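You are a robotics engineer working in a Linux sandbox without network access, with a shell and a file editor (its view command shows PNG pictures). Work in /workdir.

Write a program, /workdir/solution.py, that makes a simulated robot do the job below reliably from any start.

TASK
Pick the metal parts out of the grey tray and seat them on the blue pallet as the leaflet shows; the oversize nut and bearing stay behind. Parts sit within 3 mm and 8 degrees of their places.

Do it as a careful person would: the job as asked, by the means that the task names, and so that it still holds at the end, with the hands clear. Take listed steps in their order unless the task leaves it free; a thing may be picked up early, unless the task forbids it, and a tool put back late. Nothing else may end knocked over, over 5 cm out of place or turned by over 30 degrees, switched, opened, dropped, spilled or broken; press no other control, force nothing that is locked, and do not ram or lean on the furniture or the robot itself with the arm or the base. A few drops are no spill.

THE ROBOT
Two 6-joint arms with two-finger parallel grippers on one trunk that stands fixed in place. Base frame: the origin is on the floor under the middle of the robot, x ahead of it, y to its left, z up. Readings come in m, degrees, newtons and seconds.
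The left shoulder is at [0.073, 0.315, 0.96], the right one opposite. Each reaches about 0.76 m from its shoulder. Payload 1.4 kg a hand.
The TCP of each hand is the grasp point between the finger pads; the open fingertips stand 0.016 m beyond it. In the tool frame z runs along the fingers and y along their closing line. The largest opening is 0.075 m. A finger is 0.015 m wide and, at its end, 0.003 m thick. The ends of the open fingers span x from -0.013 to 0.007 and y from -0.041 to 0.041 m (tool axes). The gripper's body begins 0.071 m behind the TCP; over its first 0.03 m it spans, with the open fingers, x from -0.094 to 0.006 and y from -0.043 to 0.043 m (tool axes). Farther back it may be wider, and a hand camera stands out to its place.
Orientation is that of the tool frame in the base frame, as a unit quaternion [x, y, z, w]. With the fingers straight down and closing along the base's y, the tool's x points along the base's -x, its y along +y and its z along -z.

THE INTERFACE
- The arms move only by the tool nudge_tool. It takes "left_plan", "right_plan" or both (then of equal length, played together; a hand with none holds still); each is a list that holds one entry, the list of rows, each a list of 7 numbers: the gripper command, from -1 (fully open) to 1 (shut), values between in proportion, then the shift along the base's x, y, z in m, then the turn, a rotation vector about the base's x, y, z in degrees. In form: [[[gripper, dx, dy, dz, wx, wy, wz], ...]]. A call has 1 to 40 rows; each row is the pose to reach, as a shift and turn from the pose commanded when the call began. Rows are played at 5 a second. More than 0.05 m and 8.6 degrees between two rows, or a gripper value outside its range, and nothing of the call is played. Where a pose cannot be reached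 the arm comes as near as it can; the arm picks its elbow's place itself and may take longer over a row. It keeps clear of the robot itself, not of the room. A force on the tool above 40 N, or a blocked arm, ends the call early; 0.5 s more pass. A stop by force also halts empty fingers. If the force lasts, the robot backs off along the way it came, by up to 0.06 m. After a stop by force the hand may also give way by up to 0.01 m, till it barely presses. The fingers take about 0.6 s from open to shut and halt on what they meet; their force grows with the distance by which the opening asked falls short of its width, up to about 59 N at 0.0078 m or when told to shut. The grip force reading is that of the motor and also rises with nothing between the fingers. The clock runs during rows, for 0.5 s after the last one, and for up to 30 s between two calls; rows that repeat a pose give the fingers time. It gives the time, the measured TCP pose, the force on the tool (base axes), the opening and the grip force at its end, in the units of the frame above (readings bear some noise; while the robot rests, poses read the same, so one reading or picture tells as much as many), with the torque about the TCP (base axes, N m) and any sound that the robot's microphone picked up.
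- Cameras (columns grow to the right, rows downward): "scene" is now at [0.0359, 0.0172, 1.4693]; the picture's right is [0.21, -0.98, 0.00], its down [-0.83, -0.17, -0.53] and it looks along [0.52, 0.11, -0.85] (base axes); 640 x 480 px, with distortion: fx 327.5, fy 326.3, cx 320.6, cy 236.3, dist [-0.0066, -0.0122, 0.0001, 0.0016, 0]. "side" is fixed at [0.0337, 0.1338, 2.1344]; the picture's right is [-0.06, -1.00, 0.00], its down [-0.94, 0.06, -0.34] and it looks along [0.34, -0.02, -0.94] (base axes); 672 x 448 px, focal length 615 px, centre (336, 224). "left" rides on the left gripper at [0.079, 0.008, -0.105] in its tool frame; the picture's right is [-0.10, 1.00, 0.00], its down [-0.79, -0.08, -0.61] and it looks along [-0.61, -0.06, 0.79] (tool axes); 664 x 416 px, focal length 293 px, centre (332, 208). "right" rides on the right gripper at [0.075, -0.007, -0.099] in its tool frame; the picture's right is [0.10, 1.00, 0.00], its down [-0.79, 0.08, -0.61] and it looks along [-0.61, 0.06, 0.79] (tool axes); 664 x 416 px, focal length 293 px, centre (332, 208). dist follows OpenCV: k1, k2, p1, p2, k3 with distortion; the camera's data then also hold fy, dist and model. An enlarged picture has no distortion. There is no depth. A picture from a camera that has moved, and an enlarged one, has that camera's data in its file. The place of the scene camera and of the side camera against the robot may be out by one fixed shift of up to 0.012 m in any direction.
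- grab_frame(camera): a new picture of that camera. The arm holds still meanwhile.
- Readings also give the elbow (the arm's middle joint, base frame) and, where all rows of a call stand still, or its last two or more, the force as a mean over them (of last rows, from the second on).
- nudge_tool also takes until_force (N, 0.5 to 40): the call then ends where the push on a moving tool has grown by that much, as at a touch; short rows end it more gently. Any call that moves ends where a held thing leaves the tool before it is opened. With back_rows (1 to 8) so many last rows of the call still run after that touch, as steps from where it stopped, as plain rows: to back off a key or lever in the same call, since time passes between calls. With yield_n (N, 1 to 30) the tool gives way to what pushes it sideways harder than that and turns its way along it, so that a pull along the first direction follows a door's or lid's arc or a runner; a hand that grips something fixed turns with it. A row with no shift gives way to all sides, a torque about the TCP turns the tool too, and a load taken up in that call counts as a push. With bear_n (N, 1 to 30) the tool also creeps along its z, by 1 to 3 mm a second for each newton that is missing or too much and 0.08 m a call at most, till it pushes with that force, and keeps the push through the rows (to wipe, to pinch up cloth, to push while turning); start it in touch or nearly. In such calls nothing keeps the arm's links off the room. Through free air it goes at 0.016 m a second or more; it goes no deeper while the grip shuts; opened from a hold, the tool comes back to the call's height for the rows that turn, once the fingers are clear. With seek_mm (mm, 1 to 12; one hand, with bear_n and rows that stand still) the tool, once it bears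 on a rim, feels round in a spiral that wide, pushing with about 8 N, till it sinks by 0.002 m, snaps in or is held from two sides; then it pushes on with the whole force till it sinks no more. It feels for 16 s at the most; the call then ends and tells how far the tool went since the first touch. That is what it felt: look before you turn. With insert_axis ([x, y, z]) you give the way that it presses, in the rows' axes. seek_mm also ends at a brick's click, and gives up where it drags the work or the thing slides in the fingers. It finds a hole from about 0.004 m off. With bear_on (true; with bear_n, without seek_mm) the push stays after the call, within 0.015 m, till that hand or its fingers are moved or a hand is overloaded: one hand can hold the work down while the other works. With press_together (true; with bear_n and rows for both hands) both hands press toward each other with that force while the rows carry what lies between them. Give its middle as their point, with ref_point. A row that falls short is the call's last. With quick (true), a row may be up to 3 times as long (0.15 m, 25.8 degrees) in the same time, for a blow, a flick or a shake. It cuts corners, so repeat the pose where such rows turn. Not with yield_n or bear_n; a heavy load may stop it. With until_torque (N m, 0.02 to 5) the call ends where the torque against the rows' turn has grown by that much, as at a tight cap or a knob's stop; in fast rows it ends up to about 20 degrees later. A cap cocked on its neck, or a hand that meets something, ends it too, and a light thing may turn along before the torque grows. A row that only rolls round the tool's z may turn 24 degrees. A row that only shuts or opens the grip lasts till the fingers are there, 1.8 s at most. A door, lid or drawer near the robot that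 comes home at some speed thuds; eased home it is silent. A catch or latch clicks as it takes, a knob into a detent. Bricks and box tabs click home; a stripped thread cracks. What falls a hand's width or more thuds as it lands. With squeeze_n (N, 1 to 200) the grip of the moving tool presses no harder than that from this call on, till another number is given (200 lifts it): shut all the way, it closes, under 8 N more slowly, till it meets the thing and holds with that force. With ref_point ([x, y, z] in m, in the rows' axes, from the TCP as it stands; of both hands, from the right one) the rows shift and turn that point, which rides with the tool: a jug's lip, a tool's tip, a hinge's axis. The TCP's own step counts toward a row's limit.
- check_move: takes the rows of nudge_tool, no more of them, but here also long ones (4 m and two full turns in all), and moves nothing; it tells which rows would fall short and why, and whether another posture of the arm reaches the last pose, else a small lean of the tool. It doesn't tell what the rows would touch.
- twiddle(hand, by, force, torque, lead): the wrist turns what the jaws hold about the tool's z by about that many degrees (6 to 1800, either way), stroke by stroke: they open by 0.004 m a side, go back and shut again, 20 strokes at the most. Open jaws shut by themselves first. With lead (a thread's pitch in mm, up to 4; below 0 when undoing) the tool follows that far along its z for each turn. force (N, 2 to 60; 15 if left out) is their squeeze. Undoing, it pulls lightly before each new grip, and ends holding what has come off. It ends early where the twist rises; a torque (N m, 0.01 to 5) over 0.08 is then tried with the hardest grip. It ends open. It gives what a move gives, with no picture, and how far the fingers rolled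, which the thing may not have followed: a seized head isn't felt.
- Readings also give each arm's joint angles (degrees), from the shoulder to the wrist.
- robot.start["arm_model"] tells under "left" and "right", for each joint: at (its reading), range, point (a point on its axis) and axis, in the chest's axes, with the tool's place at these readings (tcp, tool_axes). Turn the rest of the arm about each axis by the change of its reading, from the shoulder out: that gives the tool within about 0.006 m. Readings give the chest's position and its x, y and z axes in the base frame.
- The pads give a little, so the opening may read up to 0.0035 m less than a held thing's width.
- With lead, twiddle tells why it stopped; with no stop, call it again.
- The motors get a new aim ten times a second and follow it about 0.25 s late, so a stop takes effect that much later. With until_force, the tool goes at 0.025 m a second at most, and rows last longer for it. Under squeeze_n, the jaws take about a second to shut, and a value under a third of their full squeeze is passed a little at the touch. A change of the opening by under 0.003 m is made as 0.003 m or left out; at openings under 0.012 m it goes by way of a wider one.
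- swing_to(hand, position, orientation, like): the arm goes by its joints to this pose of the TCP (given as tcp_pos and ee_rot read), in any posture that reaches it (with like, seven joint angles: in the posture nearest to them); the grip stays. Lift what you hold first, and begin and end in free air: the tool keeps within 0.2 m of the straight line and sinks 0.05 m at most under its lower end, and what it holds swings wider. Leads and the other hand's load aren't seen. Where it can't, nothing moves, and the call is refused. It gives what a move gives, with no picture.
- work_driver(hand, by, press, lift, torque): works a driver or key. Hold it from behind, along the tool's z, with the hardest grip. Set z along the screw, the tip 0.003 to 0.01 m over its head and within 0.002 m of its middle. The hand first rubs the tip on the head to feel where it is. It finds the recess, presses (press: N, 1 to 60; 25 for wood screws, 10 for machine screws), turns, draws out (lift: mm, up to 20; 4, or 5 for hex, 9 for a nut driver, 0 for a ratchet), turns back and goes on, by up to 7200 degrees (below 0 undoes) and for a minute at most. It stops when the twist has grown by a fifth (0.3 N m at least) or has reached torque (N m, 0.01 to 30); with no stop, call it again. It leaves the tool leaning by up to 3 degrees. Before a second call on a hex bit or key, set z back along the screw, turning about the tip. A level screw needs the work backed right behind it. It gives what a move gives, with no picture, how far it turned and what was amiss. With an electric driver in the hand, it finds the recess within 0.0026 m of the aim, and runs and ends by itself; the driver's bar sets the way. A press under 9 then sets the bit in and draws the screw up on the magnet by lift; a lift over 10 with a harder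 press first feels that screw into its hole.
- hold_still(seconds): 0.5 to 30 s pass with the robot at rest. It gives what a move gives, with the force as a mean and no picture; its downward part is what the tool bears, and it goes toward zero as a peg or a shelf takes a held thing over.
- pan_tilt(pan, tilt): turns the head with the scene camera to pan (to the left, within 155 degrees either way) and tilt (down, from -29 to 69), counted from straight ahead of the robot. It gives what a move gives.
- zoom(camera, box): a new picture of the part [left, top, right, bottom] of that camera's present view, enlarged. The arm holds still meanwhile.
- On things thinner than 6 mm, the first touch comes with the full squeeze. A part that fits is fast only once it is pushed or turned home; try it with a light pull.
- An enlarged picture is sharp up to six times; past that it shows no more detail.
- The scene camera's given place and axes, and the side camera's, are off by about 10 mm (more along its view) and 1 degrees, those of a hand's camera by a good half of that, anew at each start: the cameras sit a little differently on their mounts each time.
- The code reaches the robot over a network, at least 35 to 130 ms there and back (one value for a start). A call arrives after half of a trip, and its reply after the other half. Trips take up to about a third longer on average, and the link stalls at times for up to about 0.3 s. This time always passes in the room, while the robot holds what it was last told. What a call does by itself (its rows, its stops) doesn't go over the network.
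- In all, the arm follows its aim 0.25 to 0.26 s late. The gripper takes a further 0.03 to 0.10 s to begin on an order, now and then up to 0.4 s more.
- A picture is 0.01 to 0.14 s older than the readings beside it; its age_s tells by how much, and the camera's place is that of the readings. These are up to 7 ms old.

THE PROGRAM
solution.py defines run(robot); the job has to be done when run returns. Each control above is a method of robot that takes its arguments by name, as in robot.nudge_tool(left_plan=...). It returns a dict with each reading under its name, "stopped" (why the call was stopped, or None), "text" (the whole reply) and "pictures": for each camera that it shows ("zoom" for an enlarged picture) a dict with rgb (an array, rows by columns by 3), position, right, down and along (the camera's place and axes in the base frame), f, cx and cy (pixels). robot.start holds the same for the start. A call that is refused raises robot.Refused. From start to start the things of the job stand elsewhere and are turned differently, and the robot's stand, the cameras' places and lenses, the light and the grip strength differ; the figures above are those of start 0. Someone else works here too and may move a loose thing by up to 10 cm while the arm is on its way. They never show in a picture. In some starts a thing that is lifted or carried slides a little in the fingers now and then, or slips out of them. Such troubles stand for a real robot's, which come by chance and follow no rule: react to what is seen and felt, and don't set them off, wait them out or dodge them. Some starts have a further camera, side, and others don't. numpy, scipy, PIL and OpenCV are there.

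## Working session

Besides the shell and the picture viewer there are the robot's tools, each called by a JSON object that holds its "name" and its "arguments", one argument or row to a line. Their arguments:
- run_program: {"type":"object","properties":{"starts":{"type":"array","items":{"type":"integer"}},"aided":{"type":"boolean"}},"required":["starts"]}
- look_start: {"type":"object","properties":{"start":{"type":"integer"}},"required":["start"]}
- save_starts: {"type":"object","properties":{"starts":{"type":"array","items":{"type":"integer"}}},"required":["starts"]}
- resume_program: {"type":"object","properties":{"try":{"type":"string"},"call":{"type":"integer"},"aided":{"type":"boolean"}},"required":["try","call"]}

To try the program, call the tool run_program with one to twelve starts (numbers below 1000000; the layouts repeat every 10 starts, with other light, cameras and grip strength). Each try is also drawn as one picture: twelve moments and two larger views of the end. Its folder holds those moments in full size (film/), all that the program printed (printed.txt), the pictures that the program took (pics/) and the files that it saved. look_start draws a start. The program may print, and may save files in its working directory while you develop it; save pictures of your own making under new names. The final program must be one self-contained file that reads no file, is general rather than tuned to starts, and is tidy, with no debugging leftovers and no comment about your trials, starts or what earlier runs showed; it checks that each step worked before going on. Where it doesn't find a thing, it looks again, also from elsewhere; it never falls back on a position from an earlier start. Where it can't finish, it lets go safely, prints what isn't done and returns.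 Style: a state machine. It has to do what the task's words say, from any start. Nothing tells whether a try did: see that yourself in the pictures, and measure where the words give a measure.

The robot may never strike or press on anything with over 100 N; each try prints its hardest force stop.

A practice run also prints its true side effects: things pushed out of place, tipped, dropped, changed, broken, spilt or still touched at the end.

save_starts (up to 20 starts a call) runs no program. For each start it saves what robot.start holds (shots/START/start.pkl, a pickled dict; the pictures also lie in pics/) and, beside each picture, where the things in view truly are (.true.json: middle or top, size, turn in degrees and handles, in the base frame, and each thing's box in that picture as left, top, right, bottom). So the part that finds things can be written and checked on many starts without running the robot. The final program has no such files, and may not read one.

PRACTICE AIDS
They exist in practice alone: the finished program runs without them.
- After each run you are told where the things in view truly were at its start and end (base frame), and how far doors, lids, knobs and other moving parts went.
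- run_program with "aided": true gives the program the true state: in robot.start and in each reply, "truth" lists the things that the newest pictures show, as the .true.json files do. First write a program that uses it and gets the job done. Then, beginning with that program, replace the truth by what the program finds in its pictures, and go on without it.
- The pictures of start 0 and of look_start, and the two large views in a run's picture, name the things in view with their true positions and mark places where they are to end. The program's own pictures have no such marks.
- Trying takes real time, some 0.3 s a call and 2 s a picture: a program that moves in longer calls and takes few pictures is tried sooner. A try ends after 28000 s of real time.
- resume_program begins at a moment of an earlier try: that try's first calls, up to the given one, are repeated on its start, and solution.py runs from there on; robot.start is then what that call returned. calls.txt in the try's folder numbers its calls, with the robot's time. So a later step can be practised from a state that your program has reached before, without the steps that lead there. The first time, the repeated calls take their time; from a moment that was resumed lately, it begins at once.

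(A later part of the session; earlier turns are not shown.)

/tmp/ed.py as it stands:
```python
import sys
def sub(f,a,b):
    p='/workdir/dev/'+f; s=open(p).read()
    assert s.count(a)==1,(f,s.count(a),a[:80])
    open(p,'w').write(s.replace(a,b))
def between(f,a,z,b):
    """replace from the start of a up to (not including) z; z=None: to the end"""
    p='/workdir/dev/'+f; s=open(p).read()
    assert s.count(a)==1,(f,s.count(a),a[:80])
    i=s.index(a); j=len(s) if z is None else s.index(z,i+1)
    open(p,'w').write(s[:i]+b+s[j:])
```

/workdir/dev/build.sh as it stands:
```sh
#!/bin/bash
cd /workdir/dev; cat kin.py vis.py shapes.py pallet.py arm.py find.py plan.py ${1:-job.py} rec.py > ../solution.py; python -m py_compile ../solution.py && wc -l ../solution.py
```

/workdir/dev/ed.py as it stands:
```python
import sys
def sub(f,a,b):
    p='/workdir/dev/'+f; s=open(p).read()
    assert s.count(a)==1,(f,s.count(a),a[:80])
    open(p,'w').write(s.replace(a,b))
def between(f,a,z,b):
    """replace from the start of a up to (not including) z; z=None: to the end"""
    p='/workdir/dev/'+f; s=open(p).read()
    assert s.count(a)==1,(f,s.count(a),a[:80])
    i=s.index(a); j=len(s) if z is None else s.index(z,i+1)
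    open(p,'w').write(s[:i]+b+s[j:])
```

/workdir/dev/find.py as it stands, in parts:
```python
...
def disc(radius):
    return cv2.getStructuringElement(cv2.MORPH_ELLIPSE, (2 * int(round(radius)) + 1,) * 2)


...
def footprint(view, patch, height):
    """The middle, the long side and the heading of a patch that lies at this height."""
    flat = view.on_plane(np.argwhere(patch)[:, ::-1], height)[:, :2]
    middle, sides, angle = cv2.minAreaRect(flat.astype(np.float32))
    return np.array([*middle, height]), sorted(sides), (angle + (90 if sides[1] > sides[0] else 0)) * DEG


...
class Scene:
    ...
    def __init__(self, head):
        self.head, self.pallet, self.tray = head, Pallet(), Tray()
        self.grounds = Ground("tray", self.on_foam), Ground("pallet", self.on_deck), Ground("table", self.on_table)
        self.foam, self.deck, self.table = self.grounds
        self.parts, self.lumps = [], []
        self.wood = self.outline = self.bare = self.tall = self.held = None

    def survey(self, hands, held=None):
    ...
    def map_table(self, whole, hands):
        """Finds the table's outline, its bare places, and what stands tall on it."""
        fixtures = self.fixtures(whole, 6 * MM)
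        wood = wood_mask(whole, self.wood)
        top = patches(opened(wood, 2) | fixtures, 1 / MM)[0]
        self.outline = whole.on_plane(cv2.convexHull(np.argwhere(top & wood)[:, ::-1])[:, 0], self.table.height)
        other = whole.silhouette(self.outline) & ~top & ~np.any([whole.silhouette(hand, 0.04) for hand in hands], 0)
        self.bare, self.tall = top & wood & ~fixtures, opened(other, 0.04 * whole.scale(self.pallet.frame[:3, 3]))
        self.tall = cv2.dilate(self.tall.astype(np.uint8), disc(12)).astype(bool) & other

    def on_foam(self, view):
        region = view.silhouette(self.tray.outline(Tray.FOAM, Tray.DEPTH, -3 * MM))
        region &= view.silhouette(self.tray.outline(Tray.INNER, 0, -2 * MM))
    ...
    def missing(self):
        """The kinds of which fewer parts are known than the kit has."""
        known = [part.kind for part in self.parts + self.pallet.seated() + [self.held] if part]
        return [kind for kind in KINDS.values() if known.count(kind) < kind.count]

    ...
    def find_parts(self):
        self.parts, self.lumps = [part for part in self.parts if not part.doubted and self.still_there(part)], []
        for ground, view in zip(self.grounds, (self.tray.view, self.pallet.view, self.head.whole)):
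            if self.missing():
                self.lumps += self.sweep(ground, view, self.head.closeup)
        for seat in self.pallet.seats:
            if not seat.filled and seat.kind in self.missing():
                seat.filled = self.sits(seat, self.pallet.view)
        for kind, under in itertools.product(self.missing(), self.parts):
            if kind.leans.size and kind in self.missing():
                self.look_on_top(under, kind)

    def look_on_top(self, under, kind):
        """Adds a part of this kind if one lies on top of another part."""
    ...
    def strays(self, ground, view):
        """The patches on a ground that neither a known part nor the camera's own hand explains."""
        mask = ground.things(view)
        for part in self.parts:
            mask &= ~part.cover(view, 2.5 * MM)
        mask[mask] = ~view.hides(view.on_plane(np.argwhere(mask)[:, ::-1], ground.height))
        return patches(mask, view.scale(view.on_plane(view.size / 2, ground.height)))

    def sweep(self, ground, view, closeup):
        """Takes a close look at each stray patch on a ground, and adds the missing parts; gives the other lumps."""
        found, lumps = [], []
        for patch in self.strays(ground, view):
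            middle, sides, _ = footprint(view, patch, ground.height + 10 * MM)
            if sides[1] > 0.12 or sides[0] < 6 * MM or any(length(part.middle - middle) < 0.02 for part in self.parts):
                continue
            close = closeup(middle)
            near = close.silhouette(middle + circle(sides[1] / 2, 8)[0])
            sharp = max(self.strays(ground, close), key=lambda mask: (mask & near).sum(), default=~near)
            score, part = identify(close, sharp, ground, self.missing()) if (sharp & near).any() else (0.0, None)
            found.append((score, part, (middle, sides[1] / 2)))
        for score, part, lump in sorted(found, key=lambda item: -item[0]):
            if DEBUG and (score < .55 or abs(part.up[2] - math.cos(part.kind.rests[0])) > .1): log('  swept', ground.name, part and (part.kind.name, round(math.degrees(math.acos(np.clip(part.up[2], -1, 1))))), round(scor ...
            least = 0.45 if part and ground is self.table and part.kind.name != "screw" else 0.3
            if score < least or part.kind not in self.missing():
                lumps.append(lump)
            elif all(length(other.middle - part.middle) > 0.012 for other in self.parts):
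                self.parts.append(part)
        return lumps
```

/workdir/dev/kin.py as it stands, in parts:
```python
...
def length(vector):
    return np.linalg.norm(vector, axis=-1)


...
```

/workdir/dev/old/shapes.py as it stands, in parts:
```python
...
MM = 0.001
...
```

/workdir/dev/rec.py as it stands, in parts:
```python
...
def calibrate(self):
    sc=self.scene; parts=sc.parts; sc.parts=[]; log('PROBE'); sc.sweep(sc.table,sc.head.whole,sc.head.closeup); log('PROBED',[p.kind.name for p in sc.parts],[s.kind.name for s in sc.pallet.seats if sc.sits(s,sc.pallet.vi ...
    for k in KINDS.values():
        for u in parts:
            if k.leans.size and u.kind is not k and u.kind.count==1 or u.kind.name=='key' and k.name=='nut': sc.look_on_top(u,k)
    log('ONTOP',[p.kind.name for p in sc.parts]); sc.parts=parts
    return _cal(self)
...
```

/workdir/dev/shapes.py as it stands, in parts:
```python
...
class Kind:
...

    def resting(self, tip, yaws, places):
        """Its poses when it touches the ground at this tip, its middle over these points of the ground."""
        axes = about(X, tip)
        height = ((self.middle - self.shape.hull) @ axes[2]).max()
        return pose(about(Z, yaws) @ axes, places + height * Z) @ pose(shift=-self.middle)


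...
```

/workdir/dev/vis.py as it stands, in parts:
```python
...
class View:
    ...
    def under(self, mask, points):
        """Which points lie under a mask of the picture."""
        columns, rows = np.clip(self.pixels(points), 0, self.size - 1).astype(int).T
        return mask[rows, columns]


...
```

```bash
cd /workdir/dev && cat > /tmp/e5.py <<'EOF'
from ed import *
sub('find.py',"""            if kind.leans.size and kind in self.missing():
                self.look_on_top(under, kind)
""","""            if kind in self.missing() and under.kind.can_bear(kind):
                self.look_on_top(under, kind)
""")
sub('shapes.py',"""    def resting(self, tip, yaws, places):""","""    def can_bear(self, other):
        \"\"\"Whether it is so wide and flat that a part of that kind may stay lying on it.\"\"\"
        return other.leans.size and self.shape.radius > other.shape.radius + 3 * MM and self.shape.height < 20 * MM

    def resting(self, tip, yaws, places):""")
sub('find.py',"""        self.wood = self.outline = self.bare = self.tall = self.held = None
""","""        self.wood = self.outline = self.bare = self.tall = self.clutter = self.held = None
""")
sub('find.py',"""        self.tall = cv2.dilate(self.tall.astype(np.uint8), disc(12)).astype(bool) & other
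""","""        self.tall = cv2.dilate(self.tall.astype(np.uint8), disc(12)).astype(bool) & other
        if self.clutter is None:
            self.clutter = [footprint(whole, patch, self.table.height + 10 * MM)[0] for patch in self.strays(self.table, whole)]
""")
sub('find.py',"""            least = 0.45 if part and ground is self.table and part.kind.name != "screw" else 0.3
            if score < least or part.kind not in self.missing():
""","""            if not part or score < self.bar(part) or part.kind not in self.missing():
""")
sub('find.py',"""    def sweep(self, ground, view, closeup):""","""    def bar(self, part):
        \"\"\"The score that a newly found part needs: more on the table, most where something lay there from the outset.\"\"\"
        if part.ground is not self.table:
            return 0.3
        if any(length(part.middle - middle) < 0.04 for middle in self.clutter):
            return 0.7
        return 0.3 if part.kind.name == "screw" else 0.45

    def sweep(self, ground, view, closeup):""")
sub('rec.py',"if k.leans.size and u.kind is not k and u.kind.count==1 or u.kind.name=='key' and k.name=='nut': sc.look_on_top(u,k)","if u.kind.can_bear(k): sc.look_on_top(u,k)")
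EOF
PYTHONPATH=. python /tmp/e5.py && ./build.sh && grep -n "leans" *.py | grep -v '^t' | head; cat base.py; sed -n 1,293p vis.py | head -5
```

```text
2182 ../solution.py
find.py:202:    for tips in (lambda kind: kind.rests[:1], lambda kind: kind.rests[1:], lambda kind: kind.leans):
shapes.py:148:        self.leans = np.radians([abs(rest - 20) for rest in rests if rest in (0, 180) and holds and name != "screw"])
shapes.py:154:        return other.leans.size and self.shape.radius > other.shape.radius + 3 * MM and self.shape.height < 20 * MM
shapes.py:182:    ground: what it lies loose on. sunk: how deep it stands in a pocket. propped: it leans or lies on something else.
for _f in ('kin','vis','shapes','pallet','arm','find','plan'): exec(open(f'/workdir/dev/{_f}.py').read())
import pickle,json,glob,sys,time
from scipy.optimize import least_squares
np.set_printoptions(precision=2,suppress=True,linewidth=190)
from mont import mont
from PIL import Image
def loadpic(path):
    j=json.load(open(path[:-4]+'.json')); j['rgb']=np.array(Image.open(path).convert('RGB')); return j
def draw(view,frame,model,scale=1,crop=None,im=None,col=(0,0,255)):
    if im is None: im=cv2.resize((view.rgb[:,:,::-1]*255).astype('u1'),None,fx=scale,fy=scale,interpolation=cv2.INTER_CUBIC)
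    E=edges_in_sight(model,view,frame); P=apply(frame,E.points)
    U=(view.pixels(P[E.seen])+.5)*scale-.5
    for u in U:
        if abs(u).max()<5000: cv2.circle(im,tuple(int(x) for x in u*8),6,col,-1,cv2.LINE_AA,3)
    if crop and len(U): im=cv2.getRectSubPix(im,(crop,crop),tuple(map(float,(U.max(0)+U.min(0))/2)))
    return im
DEBUG=False
class Replay:
    """plays back a recorded run call by call"""
    class Refused(Exception): pass
    def __init__(s,folder):
        s.folder=folder; R=pickle.load(open(folder+'/rec.pkl','rb')); s.start,s.log,s.notes=R['start'],R['log'],R['notes']; s.i=0
        files=sorted((f for f in glob.glob(folder+'/pics/*.png') if '/000_' not in f),key=lambda f:int(f.split('/')[-1].split('_')[0]))
        s.files=dict(zip([i for i,l in enumerate(s.log) if l[2]['pictures']],files))
    def reply(s,i):
        a=dict(s.log[i][2]); a['pictures']={c:dict(p,rgb=np.array(Image.open(s.files[i]).convert('RGB'))) for c,p in a['pictures'].items()}
        return a
    def __getattr__(s,name):
        def f(**k):
            assert s.log[s.i][0]==name,(s.i+1,s.log[s.i][0],name)
            s.i+=1; return s.reply(s.i-1)
        return f
def opening(folder):
    r=Replay(folder); link=Link(r); scene=Scene(link.head)
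    for arm in link.arms:
        arm.swing(np.array([-25,-5,88,55,90,0])*DEG); ok=arm.find_fingertips(); arm.swing(PARK)
    link.head.turn(0,55)
    ok=scene.survey([apply(a.tool(),hand_points(a,a.opening)) for a in link.arms])
    return r,link,scene
def restored(s):
    """scene and calibrated arms from run 014"""
    r=Replay(f'/workdir/runs/014_start{s}'); link=Link(r); scene=Scene(link.head); n=r.notes[-1]
    _,scene.pallet.frame,scene.tray.frame,parts,scene.bare,scene.tall,C,cal=n
    link.head.whole=View(r.reply(13)['pictures']['scene']); link.head.whole.frame=C
    scene.table.height=scene.tray.frame[2,3]-.117; scene.foam.height=scene.tray.frame[2,3]-.053; scene.pallet.frame[2,3]=scene.deck.height=scene.table.height+.025
    scene.parts=[Part(KINDS[k],f,scene.foam) for k,f in parts]
    for a,(e,m) in zip(link.arms,cal): a.adopt(e); a.mount=m; a.q=PARK
    return link,scene

# ---------------------------------------------------------------- pictures

GAMMA = 2.2
ANY, BRIGHT_IN, DARK_IN, BLUE_IN, BLUE_OUT = range(5)
```

{"name": "run_program", "arguments": {
  "starts": [46,47,48,49,50,51,52,53,54,55],
  "aided": true
}}

```text
start 46: the program ran to its end; ended at 212 s after 100 calls; force stops 0; side effects: none; picture: runs/024_start46/film.png
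truly, at the start (base frame, m): kit pallet middle [0.506, -0.187, 0.761], turned -23.0 degrees; cap screw middle [0.479, 0.346, 0.812], turned 15.0 degrees; cap screw middle [0.502, 0.122, 0.812], turned -8.0 degrees; bronze bush middle [0.553, 0.368, 0.817], turned -83.0 degrees; bronze bush middle [0.499, 0.196, 0.817], turned -83.0 degrees; shaft collar middle [0.581, 0.11, 0.811], turned 117.0 degrees; shaft collar middle [0.425, 0.224, 0.811], turned -8.0 degrees; toothed pulley middle [0.484, 0.267, 0.817], turned -83.0 degrees; ball bearing middle [0.411, 0.289, 0.811], turned -83.0 degrees; steel nut middle [0.572, 0.239, 0.811], turned -69.0 degrees; steel nut middle [0.397, 0.352, 0.811], turned -42.0 degrees; parallel key middle [0.555, 0.298, 0.81], turned -21.0 degrees; parallel key middle [0.435, 0.1, 0.81], turned 21.0 degrees; oversize nut middle [0.418, 0.165, 0.813], turned -63.0 degrees; oversize bearing middle [0.566, 0.174, 0.811], turned -83.0 degrees; grey picking tray middle [0.486, 0.231, 0.799], turned 7.0 degrees
truly, at the end (base frame, m): kit pallet middle [0.506, -0.187, 0.761], turned -23.0 degrees; cap screw middle [0.479, 0.346, 0.812], turned 15.0 degrees; cap screw middle [0.502, 0.122, 0.812], turned -8.0 degrees; bronze bush middle [0.553, 0.368, 0.817], turned -83.0 degrees; bronze bush middle [0.499, 0.196, 0.817], turned -83.0 degrees; shaft collar middle [0.581, 0.11, 0.811], turned 117.0 degrees; shaft collar middle [0.425, 0.224, 0.811], turned -8.0 degrees; toothed pulley middle [0.484, 0.267, 0.817], turned -83.0 degrees; ball bearing middle [0.411, 0.289, 0.811], turned -83.0 degrees; steel nut middle [0.572, 0.239, 0.811], turned -69.0 degrees; steel nut middle [0.397, 0.352, 0.811], turned -42.0 degrees; parallel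 key middle [0.555, 0.298, 0.81], turned -21.0 degrees; parallel key middle [0.435, 0.1, 0.81], turned 21.0 degrees
The step 'choose' failed: operands could not be broadcast together with shapes (54,1225) (1225,1225) 
The step 'choose' failed: operands could not be broadcast together with shapes (54,1225) (1225,1225) 
The step 'choose' failed: operands could not be broadcast together with shapes (54,1223) (1223,1223) 
The step 'choose' failed: operands could not be broadcast together with shapes (54,1224) (1224,1224) 
The step 'choose' failed: operands could not be broadcast together with shapes (54,1222) (1222,1222) 
The step 'choose' failed: operands could not be broadcast together with shapes (54,1224) (1224,1224) 
The step 'choose' failed: operands could not be broadcast together with shapes (54,1221) (1221,1221) 
The step 'choose' failed: operands could not be broadcast together with shapes (54,1222) (1222,1222) 
The step 'choose' failed: operands could not be broadcast together with shapes (54,1221) (1221,1221) 
The step 'choose' failed: operands could not be broadcast together with shapes (54,1222) (1222,1222) 
Trying once more: screw, screw, bush, bush, collar, collar, pulley, bearing, nut, nut, key, key
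The step 'choose' failed: operands could not be broadcast together with shapes (54,1224) (1224,1224) 
Not seated: screw, screw, bush, bush, collar, collar, pulley, bearing, nut, nut, key, key
real 352 cpu 73

start 47: the program ran to its end; ended at 213 s after 103 calls; force stops 0; side effects: none; picture: runs/024_start47/film.png
truly, at the start (base frame, m): kit pallet middle [0.433, -0.335, 0.761], turned -11.0 degrees; cap screw middle [0.47, 0.166, 0.812], turned 6.0 degrees; cap screw middle [0.458, -0.06, 0.812], turned -16.0 degrees; bronze bush middle [0.546, 0.176, 0.817], turned -92.0 degrees; bronze bush middle [0.466, 0.015, 0.817], turned -92.0 degrees; shaft collar middle [0.535, -0.084, 0.811], turned 108.0 degrees; shaft collar middle [0.397, 0.053, 0.811], turned -17.0 degrees; toothed pulley middle [0.462, 0.087, 0.817], turned -92.0 degrees; ball bearing middle [0.393, 0.119, 0.811], turned -92.0 degrees; steel nut middle [0.545, 0.046, 0.811], turned -78.0 degrees; steel nut middle [0.39, 0.183, 0.811], turned -51.0 degrees; parallel key middle [0.537, 0.106, 0.81], turned -30.0 degrees; parallel key middle [0.389, -0.071, 0.81], turned 12.0 degrees; oversize nut middle [0.381, -0.004, 0.813], turned -72.0 degrees; oversize bearing middle [0.529, -0.017, 0.811], turned -92.0 degrees; grey picking tray middle [0.459, 0.051, 0.799], turned -2.0 degrees
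truly, at the end (base frame, m): kit pallet middle [0.433, -0.335, 0.761], turned -11.0 degrees; cap screw middle [0.47, 0.166, 0.812], turned 6.0 degrees; cap screw middle [0.458, -0.06, 0.812], turned -16.0 degrees; bronze bush middle [0.546, 0.176, 0.817], turned -92.0 degrees; bronze bush middle [0.466, 0.015, 0.817], turned -92.0 degrees; shaft collar middle [0.535, -0.084, 0.811], turned 108.0 degrees; shaft collar middle [0.397, 0.053, 0.811], turned -17.0 degrees; toothed pulley middle [0.462, 0.087, 0.817], turned -92.0 degrees; ball bearing middle [0.393, 0.119, 0.811], turned -92.0 degrees; steel nut middle [0.545, 0.046, 0.811], turned -78.0 degrees; steel nut middle [0.39, 0.183, 0.811], turned -51.0 degrees; parallel key middle [0.537, 0.106, 0.81], turned -30.0 degrees; parallel key middle [0.389, -0.071, 0.81], turned 12.0 degrees
The step 'choose' failed: operands could not be broadcast together with shapes (54,1143) (1143,1143) 
The step 'choose' failed: operands could not be broadcast together with shapes (54,1143) (1143,1143) 
The step 'choose' failed: operands could not be broadcast together with shapes (54,1143) (1143,1143) 
The step 'choose' failed: operands could not be broadcast together with shapes (54,1144) (1144,1144) 
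The step 'choose' failed: operands could not be broadcast together with shapes (54,1142) (1142,1142) 
The step 'choose' failed: operands could not be broadcast together with shapes (54,1143) (1143,1143) 
The step 'choose' failed: operands could not be broadcast together with shapes (54,1142) (1142,1142) 
The step 'choose' failed: operands could not be broadcast together with shapes (54,1143) (1143,1143) 
The step 'choose' failed: operands could not be broadcast together with shapes (54,1142) (1142,1142) 
The step 'choose' failed: operands could not be broadcast together with shapes (54,1143) (1143,1143) 
Trying once more: screw, screw, bush, bush, collar, collar, pulley, bearing, nut, nut, key, key
The step 'choose' failed: operands could not be broadcast together with shapes (54,1143) (1143,1143) 
Not seated: screw, screw, bush, bush, collar, collar, pulley, bearing, nut, nut, key, key
real 342 cpu 71

start 48: the program ran to its end; ended at 214 s after 107 calls; force stops 0; side effects: none; picture: runs/024_start48/film.png
truly, at the start (base frame, m): kit pallet middle [0.459, -0.278, 0.761], turned 152.0 degrees; cap screw middle [0.448, 0.31, 0.812], turned 9.0 degrees; cap screw middle [0.447, 0.084, 0.812], turned -14.0 degrees; bronze bush middle [0.523, 0.324, 0.817], turned -89.0 degrees; bronze bush middle [0.451, 0.159, 0.817], turned -89.0 degrees; shaft collar middle [0.524, 0.064, 0.811], turned 111.0 degrees; shaft collar middle [0.381, 0.195, 0.811], turned -14.0 degrees; toothed pulley middle [0.444, 0.231, 0.817], turned -89.0 degrees; ball bearing middle [0.374, 0.26, 0.811], turned -89.0 degrees; steel nut middle [0.529, 0.194, 0.811], turned -75.0 degrees; steel nut middle [0.367, 0.324, 0.811], turned -48.0 degrees; parallel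 key middle [0.518, 0.254, 0.81], turned -27.0 degrees; parallel key middle [0.378, 0.071, 0.81], turned 15.0 degrees; oversize nut middle [0.367, 0.136, 0.813], turned -69.0 degrees; grey picking tray middle [0.443, 0.195, 0.799], turned 1.0 degrees; oversize bearing middle [0.515, 0.13, 0.811], turned -89.0 degrees
truly, at the end (base frame, m): kit pallet middle [0.459, -0.278, 0.761], turned 152.0 degrees; cap screw middle [0.448, 0.31, 0.812], turned 9.0 degrees; cap screw middle [0.447, 0.084, 0.812], turned -14.0 degrees; bronze bush middle [0.523, 0.324, 0.817], turned -89.0 degrees; bronze bush middle [0.451, 0.159, 0.817], turned -89.0 degrees; shaft collar middle [0.524, 0.064, 0.811], turned 111.0 degrees; shaft collar middle [0.381, 0.195, 0.811], turned -14.0 degrees; toothed pulley middle [0.444, 0.231, 0.817], turned -89.0 degrees; ball bearing middle [0.374, 0.26, 0.811], turned -89.0 degrees; steel nut middle [0.529, 0.194, 0.811], turned -75.0 degrees; steel nut middle [0.367, 0.324, 0.811], turned -48.0 degrees; parallel key middle [0.518, 0.254, 0.81], turned -27.0 degrees; parallel key middle [0.378, 0.071, 0.81], turned 15.0 degrees; oversize nut middle [0.367, 0.136, 0.813], turned -69.0 degrees; grey picking tray middle [0.443, 0.195, 0.799], turned 1.0 degrees
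The step 'choose' failed: operands could not be broadcast together with shapes (54,852) (852,852) 
The step 'choose' failed: operands could not be broadcast together with shapes (54,853) (853,853) 
The step 'choose' failed: operands could not be broadcast together with shapes (54,853) (853,853) 
The step 'choose' failed: operands could not be broadcast together with shapes (54,851) (851,851) 
The step 'choose' failed: operands could not be broadcast together with shapes (54,852) (852,852) 
The step 'choose' failed: operands could not be broadcast together with shapes (54,851) (851,851) 
The step 'choose' failed: operands could not be broadcast together with shapes (54,853) (853,853) 
The step 'choose' failed: operands could not be broadcast together with shapes (54,854) (854,854) 
The step 'choose' failed: operands could not be broadcast together with shapes (54,852) (852,852) 
The step 'choose' failed: operands could not be broadcast together with shapes (54,851) (851,851) 
Trying once more: screw, screw, bush, bush, collar, collar, pulley, bearing, nut, nut, key, key
The step 'choose' failed: operands could not be broadcast together with shapes (54,853) (853,853) 
Not seated: screw, screw, bush, bush, collar, collar, pulley, bearing, nut, nut, key, key
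real 343 cpu 68

start 49: the program ran to its end; ended at 218 s after 108 calls; force stops 0; side effects: none; picture: runs/024_start49/film.png
truly, at the start (base frame, m): kit pallet middle [0.432, -0.32, 0.761], turned 145.0 degrees; cap screw middle [0.43, 0.218, 0.812], turned 6.0 degrees; cap screw middle [0.417, -0.008, 0.812], turned -17.0 degrees; bronze bush middle [0.505, 0.228, 0.817], turned -92.0 degrees; bronze bush middle [0.425, 0.067, 0.817], turned -92.0 degrees; shaft collar middle [0.493, -0.032, 0.811], turned 108.0 degrees; shaft collar middle [0.357, 0.106, 0.811], turned -17.0 degrees; toothed pulley middle [0.422, 0.139, 0.817], turned -92.0 degrees; ball bearing middle [0.353, 0.172, 0.811], turned -92.0 degrees; steel nut middle [0.504, 0.098, 0.811], turned -78.0 degrees; steel nut middle [0.35, 0.236, 0.811], turned -51.0 degrees; parallel key middle [0.497, 0.158, 0.81], turned -30.0 degrees; parallel key middle [0.348, -0.018, 0.81], turned 12.0 degrees; oversize nut middle [0.34, 0.048, 0.813], turned -72.0 degrees; oversize bearing middle [0.488, 0.034, 0.811], turned -92.0 degrees; grey picking tray middle [0.418, 0.103, 0.799], turned -2.0 degrees
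truly, at the end (base frame, m): kit pallet middle [0.432, -0.32, 0.761], turned 145.0 degrees; cap screw middle [0.43, 0.218, 0.812], turned 6.0 degrees; cap screw middle [0.417, -0.008, 0.812], turned -17.0 degrees; bronze bush middle [0.505, 0.228, 0.817], turned -92.0 degrees; bronze bush middle [0.425, 0.067, 0.817], turned -92.0 degrees; shaft collar middle [0.493, -0.032, 0.811], turned 108.0 degrees; shaft collar middle [0.357, 0.106, 0.811], turned -17.0 degrees; toothed pulley middle [0.422, 0.139, 0.817], turned -92.0 degrees; ball bearing middle [0.353, 0.172, 0.811], turned -92.0 degrees; steel nut middle [0.504, 0.098, 0.811], turned -78.0 degrees; steel nut middle [0.35, 0.236, 0.811], turned -51.0 degrees; parallel key middle [0.497, 0.158, 0.81], turned -30.0 degrees; parallel key middle [0.348, -0.018, 0.81], turned 12.0 degrees
The step 'choose' failed: operands could not be broadcast together with shapes (54,875) (875,875) 
The step 'choose' failed: operands could not be broadcast together with shapes (54,873) (873,873) 
The step 'choose' failed: operands could not be broadcast together with shapes (54,873) (873,873) 
The step 'choose' failed: operands could not be broadcast together with shapes (54,871) (871,871) 
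The step 'choose' failed: operands could not be broadcast together with shapes (54,871) (871,871) 
The step 'choose' failed: operands could not be broadcast together with shapes (54,871) (871,871) 
The step 'choose' failed: operands could not be broadcast together with shapes (54,872) (872,872) 
The step 'choose' failed: operands could not be broadcast together with shapes (54,874) (874,874) 
The step 'choose' failed: operands could not be broadcast together with shapes (54,874) (874,874) 
The step 'choose' failed: operands could not be broadcast together with shapes (54,875) (875,875) 
Trying once more: screw, screw, bush, bush, collar, collar, pulley, bearing, nut, nut, key, key
The step 'choose' failed: operands could not be broadcast together with shapes (54,874) (874,874) 
Not seated: screw, screw, bush, bush, collar, collar, pulley, bearing, nut, nut, key, key
real 357 cpu 70

start 50: the program ran to its end; ended at 199 s after 94 calls; force stops 0; side effects: none; picture: runs/024_start50/film.png
truly, at the start (base frame, m): kit pallet middle [0.513, -0.117, 0.761], turned -43.0 degrees; cap screw middle [0.521, 0.417, 0.812], turned 16.0 degrees; cap screw middle [0.548, 0.193, 0.812], turned -7.0 degrees; bronze bush middle [0.594, 0.44, 0.817], turned -82.0 degrees; bronze bush middle [0.543, 0.267, 0.817], turned -82.0 degrees; shaft collar middle [0.627, 0.182, 0.811], turned 118.0 degrees; shaft collar middle [0.468, 0.294, 0.811], turned -7.0 degrees; toothed pulley middle [0.527, 0.338, 0.817], turned -82.0 degrees; ball bearing middle [0.454, 0.358, 0.811], turned -82.0 degrees; steel nut middle [0.615, 0.312, 0.811], turned -68.0 degrees; steel nut middle [0.439, 0.421, 0.811], turned -41.0 degrees; parallel key middle [0.597, 0.37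, 0.81], turned -20.0 degrees; parallel key middle [0.481, 0.17, 0.81], turned 22.0 degrees; oversize nut middle [0.462, 0.234, 0.813], turned -62.0 degrees; grey picking tray middle [0.53, 0.302, 0.799], turned 8.0 degrees
truly, at the end (base frame, m): kit pallet middle [0.513, -0.117, 0.761], turned -43.0 degrees; cap screw middle [0.521, 0.417, 0.812], turned 16.0 degrees; cap screw middle [0.548, 0.193, 0.812], turned -7.0 degrees; bronze bush middle [0.594, 0.44, 0.817], turned -82.0 degrees; bronze bush middle [0.543, 0.267, 0.817], turned -82.0 degrees; shaft collar middle [0.627, 0.182, 0.811], turned 118.0 degrees; shaft collar middle [0.468, 0.294, 0.811], turned -7.0 degrees; toothed pulley middle [0.527, 0.338, 0.817], turned -82.0 degrees; ball bearing middle [0.454, 0.358, 0.811], turned -82.0 degrees; steel nut middle [0.615, 0.312, 0.811], turned -68.0 degrees; steel nut middle [0.439, 0.421, 0.811], turned -41.0 degrees; parallel key middle [0.597, 0.37, 0.81], turned -20.0 degrees; parallel key middle [0.481, 0.17, 0.81], turned 22.0 degrees; oversize nut middle [0.462, 0.234, 0.813], turned -62.0 degrees; grey picking tray middle [0.53, 0.302, 0.799], turned 8.0 degrees
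The step 'choose' failed: operands could not be broadcast together with shapes (54,1176) (1176,1176) 
The step 'choose' failed: operands could not be broadcast together with shapes (54,1175) (1175,1175) 
The step 'choose' failed: operands could not be broadcast together with shapes (54,1173) (1173,1173) 
The step 'choose' failed: operands could not be broadcast together with shapes (54,1173) (1173,1173) 
The step 'choose' failed: operands could not be broadcast together with shapes (54,1175) (1175,1175) 
The step 'choose' failed: operands could not be broadcast together with shapes (54,1176) (1176,1176) 
The step 'choose' failed: operands could not be broadcast together with shapes (54,1177) (1177,1177) 
The step 'choose' failed: operands could not be broadcast together with shapes (54,1172) (1172,1172) 
The step 'choose' failed: operands could not be broadcast together with shapes (54,1177) (1177,1177) 
The step 'choose' failed: operands could not be broadcast together with shapes (54,1175) (1175,1175) 
Trying once more: screw, screw, bush, bush, collar, collar, pulley, bearing, nut, nut, key, key
The step 'choose' failed: operands could not be broadcast together with shapes (54,1180) (1180,1180) 
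Not seated: screw, screw, bush, bush, collar, collar, pulley, bearing, nut, nut, key, key
real 345 cpu 67

start 51: the program ran to its end; ended at 223 s after 106 calls; force stops 0; side effects: none; picture: runs/024_start51/film.png
truly, at the start (base frame, m): kit pallet middle [0.451, -0.28, 0.761], turned -18.0 degrees; cap screw middle [0.405, 0.219, 0.812], turned 16.0 degrees; cap screw middle [0.431, -0.006, 0.812], turned -7.0 degrees; bronze bush middle [0.478, 0.241, 0.817], turned -83.0 degrees; bronze bush middle [0.426, 0.069, 0.817], turned -83.0 degrees; shaft collar middle [0.51, -0.017, 0.811], turned 117.0 degrees; shaft collar middle [0.352, 0.096, 0.811], turned -8.0 degrees; toothed pulley middle [0.411, 0.14, 0.817], turned -83.0 degrees; ball bearing middle [0.338, 0.16, 0.811], turned -83.0 degrees; steel nut middle [0.499, 0.113, 0.811], turned -69.0 degrees; steel nut middle [0.323, 0.223, 0.811], turned -42.0 degrees; parallel key middle [0.481, 0.171, 0.81], turned -21.0 degrees; parallel key middle [0.364, -0.028, 0.81], turned 21.0 degrees; oversize nut middle [0.346, 0.036, 0.813], turned -63.0 degrees; leaflet middle [0.743, -0.211, 0.873], turned -83.0 degrees; oversize bearing middle [0.494, 0.048, 0.811], turned -83.0 degrees
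truly, at the end (base frame, m): kit pallet middle [0.451, -0.28, 0.761], turned -18.0 degrees; cap screw middle [0.405, 0.219, 0.812], turned 16.0 degrees; cap screw middle [0.431, -0.006, 0.812], turned -7.0 degrees; bronze bush middle [0.478, 0.241, 0.817], turned -83.0 degrees; bronze bush middle [0.426, 0.069, 0.817], turned -83.0 degrees; shaft collar middle [0.51, -0.017, 0.811], turned 117.0 degrees; shaft collar middle [0.352, 0.096, 0.811], turned -8.0 degrees; toothed pulley middle [0.411, 0.14, 0.817], turned -83.0 degrees; ball bearing middle [0.338, 0.16, 0.811], turned -83.0 degrees; steel nut middle [0.499, 0.113, 0.811], turned -69.0 degrees; steel nut middle [0.323, 0.223, 0.811], turned -42.0 degrees; parallel key middle [0.481, 0.171, 0.81], turned -21.0 degrees; parallel key middle [0.364, -0.028, 0.81], turned 21.0 degrees
The step 'choose' failed: operands could not be broadcast together with shapes (54,806) (806,806) 
The step 'choose' failed: operands could not be broadcast together with shapes (54,801) (801,801) 
The step 'choose' failed: operands could not be broadcast together with shapes (54,801) (801,801) 
The step 'choose' failed: operands could not be broadcast together with shapes (54,803) (803,803) 
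The step 'choose' failed: operands could not be broadcast together with shapes (54,802) (802,802) 
The step 'choose' failed: operands could not be broadcast together with shapes (54,803) (803,803) 
The step 'choose' failed: operands could not be broadcast together with shapes (54,801) (801,801) 
The step 'choose' failed: operands could not be broadcast together with shapes (54,803) (803,803) 
The step 'choose' failed: operands could not be broadcast together with shapes (54,803) (803,803) 
The step 'choose' failed: operands could not be broadcast together with shapes (54,801) (801,801) 
Trying once more: screw, screw, bush, bush, collar, collar, pulley, bearing, nut, nut, key, key
The step 'choose' failed: operands could not be broadcast together with shapes (54,801) (801,801) 
Not seated: screw, screw, bush, bush, collar, collar, pulley, bearing, nut, nut, key, key
real 333 cpu 68

start 52: the program ran to its end; ended at 214 s after 100 calls; force stops 0; side effects: none; picture: runs/024_start52/film.png
truly, at the start (base frame, m): kit pallet middle [0.468, -0.264, 0.761], turned 64.0 degrees; cap screw middle [0.491, 0.262, 0.812], turned 9.0 degrees; cap screw middle [0.489, 0.036, 0.812], turned -14.0 degrees; bronze bush middle [0.566, 0.275, 0.817], turned -89.0 degrees; bronze bush middle [0.494, 0.111, 0.817], turned -89.0 degrees; shaft collar middle [0.567, 0.015, 0.811], turned 111.0 degrees; shaft collar middle [0.423, 0.146, 0.811], turned -14.0 degrees; toothed pulley middle [0.487, 0.183, 0.817], turned -89.0 degrees; ball bearing middle [0.417, 0.212, 0.811], turned -89.0 degrees; steel nut middle [0.571, 0.145, 0.811], turned -75.0 degrees; steel nut middle [0.41, 0.276, 0.811], turned -48.0 degrees; parallel key middle [0.561, 0.205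, 0.81], turned -27.0 degrees; parallel key middle [0.421, 0.022, 0.81], turned 15.0 degrees; oversize nut middle [0.41, 0.088, 0.813], turned -69.0 degrees; oversize bearing middle [0.558, 0.081, 0.811], turned -89.0 degrees; grey picking tray middle [0.485, 0.147, 0.799], turned 1.0 degrees
truly, at the end (base frame, m): kit pallet middle [0.468, -0.264, 0.761], turned 64.0 degrees; cap screw middle [0.491, 0.262, 0.812], turned 9.0 degrees; cap screw middle [0.489, 0.036, 0.812], turned -14.0 degrees; bronze bush middle [0.566, 0.275, 0.817], turned -89.0 degrees; bronze bush middle [0.494, 0.111, 0.817], turned -89.0 degrees; shaft collar middle [0.567, 0.015, 0.811], turned 111.0 degrees; shaft collar middle [0.423, 0.146, 0.811], turned -14.0 degrees; toothed pulley middle [0.487, 0.183, 0.817], turned -89.0 degrees; ball bearing middle [0.417, 0.212, 0.811], turned -89.0 degrees; steel nut middle [0.571, 0.145, 0.811], turned -75.0 degrees; steel nut middle [0.41, 0.276, 0.811], turned -48.0 degrees; parallel key middle [0.561, 0.205, 0.81], turned -27.0 degrees; parallel key middle [0.421, 0.022, 0.81], turned 15.0 degrees
The step 'choose' failed: operands could not be broadcast together with shapes (54,1807) (1807,1807) 
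The step 'choose' failed: operands could not be broadcast together with shapes (54,1810) (1810,1810) 
The step 'choose' failed: operands could not be broadcast together with shapes (54,1810) (1810,1810) 
The step 'choose' failed: operands could not be broadcast together with shapes (54,1808) (1808,1808) 
The step 'choose' failed: operands could not be broadcast together with shapes (54,1808) (1808,1808) 
The step 'choose' failed: operands could not be broadcast together with shapes (54,1809) (1809,1809) 
The step 'choose' failed: operands could not be broadcast together with shapes (54,1809) (1809,1809) 
The step 'choose' failed: operands could not be broadcast together with shapes (54,1807) (1807,1807) 
The step 'choose' failed: operands could not be broadcast together with shapes (54,1806) (1806,1806) 
The step 'choose' failed: operands could not be broadcast together with shapes (54,1804) (1804,1804) 
Trying once more: screw, screw, bush, bush, collar, collar, pulley, bearing, nut, nut, key, key
The step 'choose' failed: operands could not be broadcast together with shapes (54,1810) (1810,1810) 
Not seated: screw, screw, bush, bush, collar, collar, pulley, bearing, nut, nut, key, key
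real 364 cpu 75

start 53: the program ran to its end; ended at 197 s after 97 calls; force stops 0; side effects: none; picture: runs/024_start53/film.png
truly, at the start (base frame, m): kit pallet middle [0.433, -0.393, 0.761], turned 93.0 degrees; cap screw middle [0.474, 0.161, 0.812], turned 9.0 degrees; cap screw middle [0.472, -0.065, 0.812], turned -14.0 degrees; bronze bush middle [0.549, 0.174, 0.817], turned -90.0 degrees; bronze bush middle [0.477, 0.01, 0.817], turned -90.0 degrees; shaft collar middle [0.549, -0.086, 0.811], turned 110.0 degrees; shaft collar middle [0.406, 0.045, 0.811], turned -15.0 degrees; toothed pulley middle [0.47, 0.082, 0.817], turned -90.0 degrees; ball bearing middle [0.4, 0.111, 0.811], turned -90.0 degrees; steel nut middle [0.554, 0.044, 0.811], turned -76.0 degrees; steel nut middle [0.393, 0.175, 0.811], turned -49.0 degrees; parallel key middle [0.544, 0.104, 0.81], turned -28.0 degrees; parallel key middle [0.403, -0.079, 0.81], turned 14.0 degrees; oversize nut middle [0.393, -0.013, 0.813], turned -70.0 degrees; oversize bearing middle [0.541, -0.02, 0.811], turned -90.0 degrees; grey picking tray middle [0.468, 0.046, 0.799], turned 0.0 degrees
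truly, at the end (base frame, m): kit pallet middle [0.433, -0.393, 0.761], turned 93.0 degrees; cap screw middle [0.474, 0.161, 0.812], turned 9.0 degrees; cap screw middle [0.472, -0.065, 0.812], turned -14.0 degrees; bronze bush middle [0.549, 0.174, 0.817], turned -90.0 degrees; bronze bush middle [0.477, 0.01, 0.817], turned -90.0 degrees; shaft collar middle [0.549, -0.086, 0.811], turned 110.0 degrees; shaft collar middle [0.406, 0.045, 0.811], turned -15.0 degrees; toothed pulley middle [0.47, 0.082, 0.817], turned -90.0 degrees; ball bearing middle [0.4, 0.111, 0.811], turned -90.0 degrees; steel nut middle [0.554, 0.044, 0.811], turned -76.0 degrees; steel nut middle [0.393, 0.175, 0.811], turned -49.0 degrees; parallel key middle [0.544, 0.104, 0.81], turned -28.0 degrees; parallel key middle [0.403, -0.079, 0.81], turned 14.0 degrees
The step 'choose' failed: operands could not be broadcast together with shapes (54,650) (650,650) 
The step 'choose' failed: operands could not be broadcast together with shapes (54,652) (652,652) 
The step 'choose' failed: operands could not be broadcast together with shapes (54,650) (650,650) 
The step 'choose' failed: operands could not be broadcast together with shapes (54,651) (651,651) 
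The step 'choose' failed: operands could not be broadcast together with shapes (54,651) (651,651) 
The step 'choose' failed: operands could not be broadcast together with shapes (54,650) (650,650) 
The step 'choose' failed: operands could not be broadcast together with shapes (54,651) (651,651) 
The step 'choose' failed: operands could not be broadcast together with shapes (54,650) (650,650) 
The step 'choose' failed: operands could not be broadcast together with shapes (54,651) (651,651) 
The step 'choose' failed: operands could not be broadcast together with shapes (54,650) (650,650) 
Trying once more: screw, screw, bush, bush, collar, collar, pulley, bearing, nut, nut, key, key
The step 'choose' failed: operands could not be broadcast together with shapes (54,650) (650,650) 
Not seated: screw, screw, bush, bush, collar, collar, pulley, bearing, nut, nut, key, key
real 295 cpu 60

start 54: the program ran to its end; ended at 205 s after 98 calls; force stops 0; side effects: none; picture: runs/024_start54/film.png
truly, at the start (base frame, m): kit pallet middle [0.517, -0.282, 0.761], turned 170.0 degrees; cap screw middle [0.533, 0.283, 0.812], turned 4.0 degrees; cap screw middle [0.513, 0.058, 0.812], turned -18.0 degrees; bronze bush middle [0.609, 0.29, 0.817], turned -94.0 degrees; bronze bush middle [0.523, 0.132, 0.817], turned -94.0 degrees; shaft collar middle [0.588, 0.031, 0.811], turned 106.0 degrees; shaft collar middle [0.456, 0.173, 0.811], turned -19.0 degrees; toothed pulley middle [0.522, 0.204, 0.817], turned -94.0 degrees; ball bearing middle [0.455, 0.239, 0.811], turned -94.0 degrees; steel nut middle [0.603, 0.16, 0.811], turned -80.0 degrees; steel nut middle [0.453, 0.303, 0.811], turned -53.0 degrees; parallel key middle [0.598, 0.221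, 0.81], turned -32.0 degrees; parallel key middle [0.443, 0.049, 0.81], turned 10.0 degrees; oversize nut middle [0.438, 0.116, 0.813], turned -74.0 degrees; oversize bearing middle [0.585, 0.097, 0.811], turned -94.0 degrees; grey picking tray middle [0.518, 0.168, 0.799], turned -4.0 degrees
truly, at the end (base frame, m): kit pallet middle [0.517, -0.282, 0.761], turned 170.0 degrees; cap screw middle [0.533, 0.283, 0.812], turned 4.0 degrees; cap screw middle [0.513, 0.058, 0.812], turned -18.0 degrees; bronze bush middle [0.609, 0.29, 0.817], turned -94.0 degrees; bronze bush middle [0.523, 0.132, 0.817], turned -94.0 degrees; shaft collar middle [0.588, 0.031, 0.811], turned 106.0 degrees; shaft collar middle [0.456, 0.173, 0.811], turned -19.0 degrees; toothed pulley middle [0.522, 0.204, 0.817], turned -94.0 degrees; ball bearing middle [0.455, 0.239, 0.811], turned -94.0 degrees; steel nut middle [0.603, 0.16, 0.811], turned -80.0 degrees; steel nut middle [0.453, 0.303, 0.811], turned -53.0 degrees; parallel key middle [0.598, 0.221, 0.81], turned -32.0 degrees; parallel key middle [0.443, 0.049, 0.81], turned 10.0 degrees
The step 'choose' failed: operands could not be broadcast together with shapes (54,590) (590,590) 
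The step 'choose' failed: operands could not be broadcast together with shapes (54,593) (593,593) 
The step 'choose' failed: operands could not be broadcast together with shapes (54,595) (595,595) 
The step 'choose' failed: operands could not be broadcast together with shapes (54,596) (596,596) 
The step 'choose' failed: operands could not be broadcast together with shapes (54,595) (595,595) 
The step 'choose' failed: operands could not be broadcast together with shapes (54,594) (594,594) 
The step 'choose' failed: operands could not be broadcast together with shapes (54,594) (594,594) 
The step 'choose' failed: operands could not be broadcast together with shapes (54,595) (595,595) 
The step 'choose' failed: operands could not be broadcast together with shapes (54,593) (593,593) 
The step 'choose' failed: operands could not be broadcast together with shapes (54,595) (595,595) 
Trying once more: screw, screw, bush, bush, collar, collar, pulley, bearing, nut, nut, key, key
The step 'choose' failed: operands could not be broadcast together with shapes (54,593) (593,593) 
Not seated: screw, screw, bush, bush, collar, collar, pulley, bearing, nut, nut, key, key
real 337 cpu 70

start 55: the program ran to its end; ended at 190 s after 96 calls; force stops 0; side effects: none; picture: runs/024_start55/film.png
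truly, at the start (base frame, m): kit pallet middle [0.419, -0.241, 0.761], turned -160.0 degrees; cap screw middle [0.374, 0.344, 0.812], turned 10.0 degrees; cap screw middle [0.375, 0.118, 0.812], turned -13.0 degrees; bronze bush middle [0.448, 0.359, 0.817], turned -89.0 degrees; bronze bush middle [0.378, 0.193, 0.817], turned -89.0 degrees; shaft collar middle [0.452, 0.099, 0.811], turned 111.0 degrees; shaft collar middle [0.307, 0.228, 0.811], turned -14.0 degrees; toothed pulley middle [0.37, 0.265, 0.817], turned -89.0 degrees; ball bearing middle [0.3, 0.294, 0.811], turned -89.0 degrees; steel nut middle [0.455, 0.229, 0.811], turned -75.0 degrees; steel nut middle [0.292, 0.357, 0.811], turned -48.0 degrees; parallel key middle [0.444, 0.289, 0.81], turned -27.0 degrees; parallel key middle [0.306, 0.104, 0.81], turned 15.0 degrees; oversize nut middle [0.295, 0.169, 0.813], turned -69.0 degrees; oversize bearing middle [0.443, 0.165, 0.811], turned -89.0 degrees; grey picking tray middle [0.369, 0.229, 0.799], turned 1.0 degrees
truly, at the end (base frame, m): kit pallet middle [0.419, -0.241, 0.761], turned -160.0 degrees; cap screw middle [0.374, 0.344, 0.812], turned 10.0 degrees; cap screw middle [0.375, 0.118, 0.812], turned -13.0 degrees; bronze bush middle [0.448, 0.359, 0.817], turned -89.0 degrees; bronze bush middle [0.378, 0.193, 0.817], turned -89.0 degrees; shaft collar middle [0.452, 0.099, 0.811], turned 111.0 degrees; shaft collar middle [0.307, 0.228, 0.811], turned -14.0 degrees; toothed pulley middle [0.37, 0.265, 0.817], turned -89.0 degrees; ball bearing middle [0.3, 0.294, 0.811], turned -89.0 degrees; steel nut middle [0.455, 0.229, 0.811], turned -75.0 degrees; steel nut middle [0.292, 0.357, 0.811], turned -48.0 degrees; parallel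 key middle [0.444, 0.289, 0.81], turned -27.0 degrees; parallel key middle [0.306, 0.104, 0.81], turned 15.0 degrees; grey picking tray middle [0.369, 0.229, 0.799], turned 1.0 degrees; oversize nut middle [0.295, 0.169, 0.813], turned -69.0 degrees
The step 'choose' failed: operands could not be broadcast together with shapes (54,1294) (1294,1294) 
The step 'choose' failed: operands could not be broadcast together with shapes (54,1285) (1285,1285) 
The step 'choose' failed: operands could not be broadcast together with shapes (54,1289) (1289,1289) 
The step 'choose' failed: operands could not be broadcast together with shapes (54,1289) (1289,1289) 
The step 'choose' failed: operands could not be broadcast together with shapes (54,1303) (1303,1303) 
The step 'choose' failed: operands could not be broadcast together with shapes (54,1290) (1290,1290) 
The step 'choose' failed: operands could not be broadcast together with shapes (54,1288) (1288,1288) 
The step 'choose' failed: operands could not be broadcast together with shapes (54,1294) (1294,1294) 
The step 'choose' failed: operands could not be broadcast together with shapes (54,1290) (1290,1290) 
The step 'choose' failed: operands could not be broadcast together with shapes (54,1290) (1290,1290) 
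Trying once more: screw, screw, bush, bush, collar, collar, pulley, bearing, nut, nut, key, key
The step 'choose' failed: operands could not be broadcast together with shapes (54,1289) (1289,1289) 
Not seated: screw, screw, bush, bush, collar, collar, pulley, bearing, nut, nut, key, key
real 322 cpu 67
```

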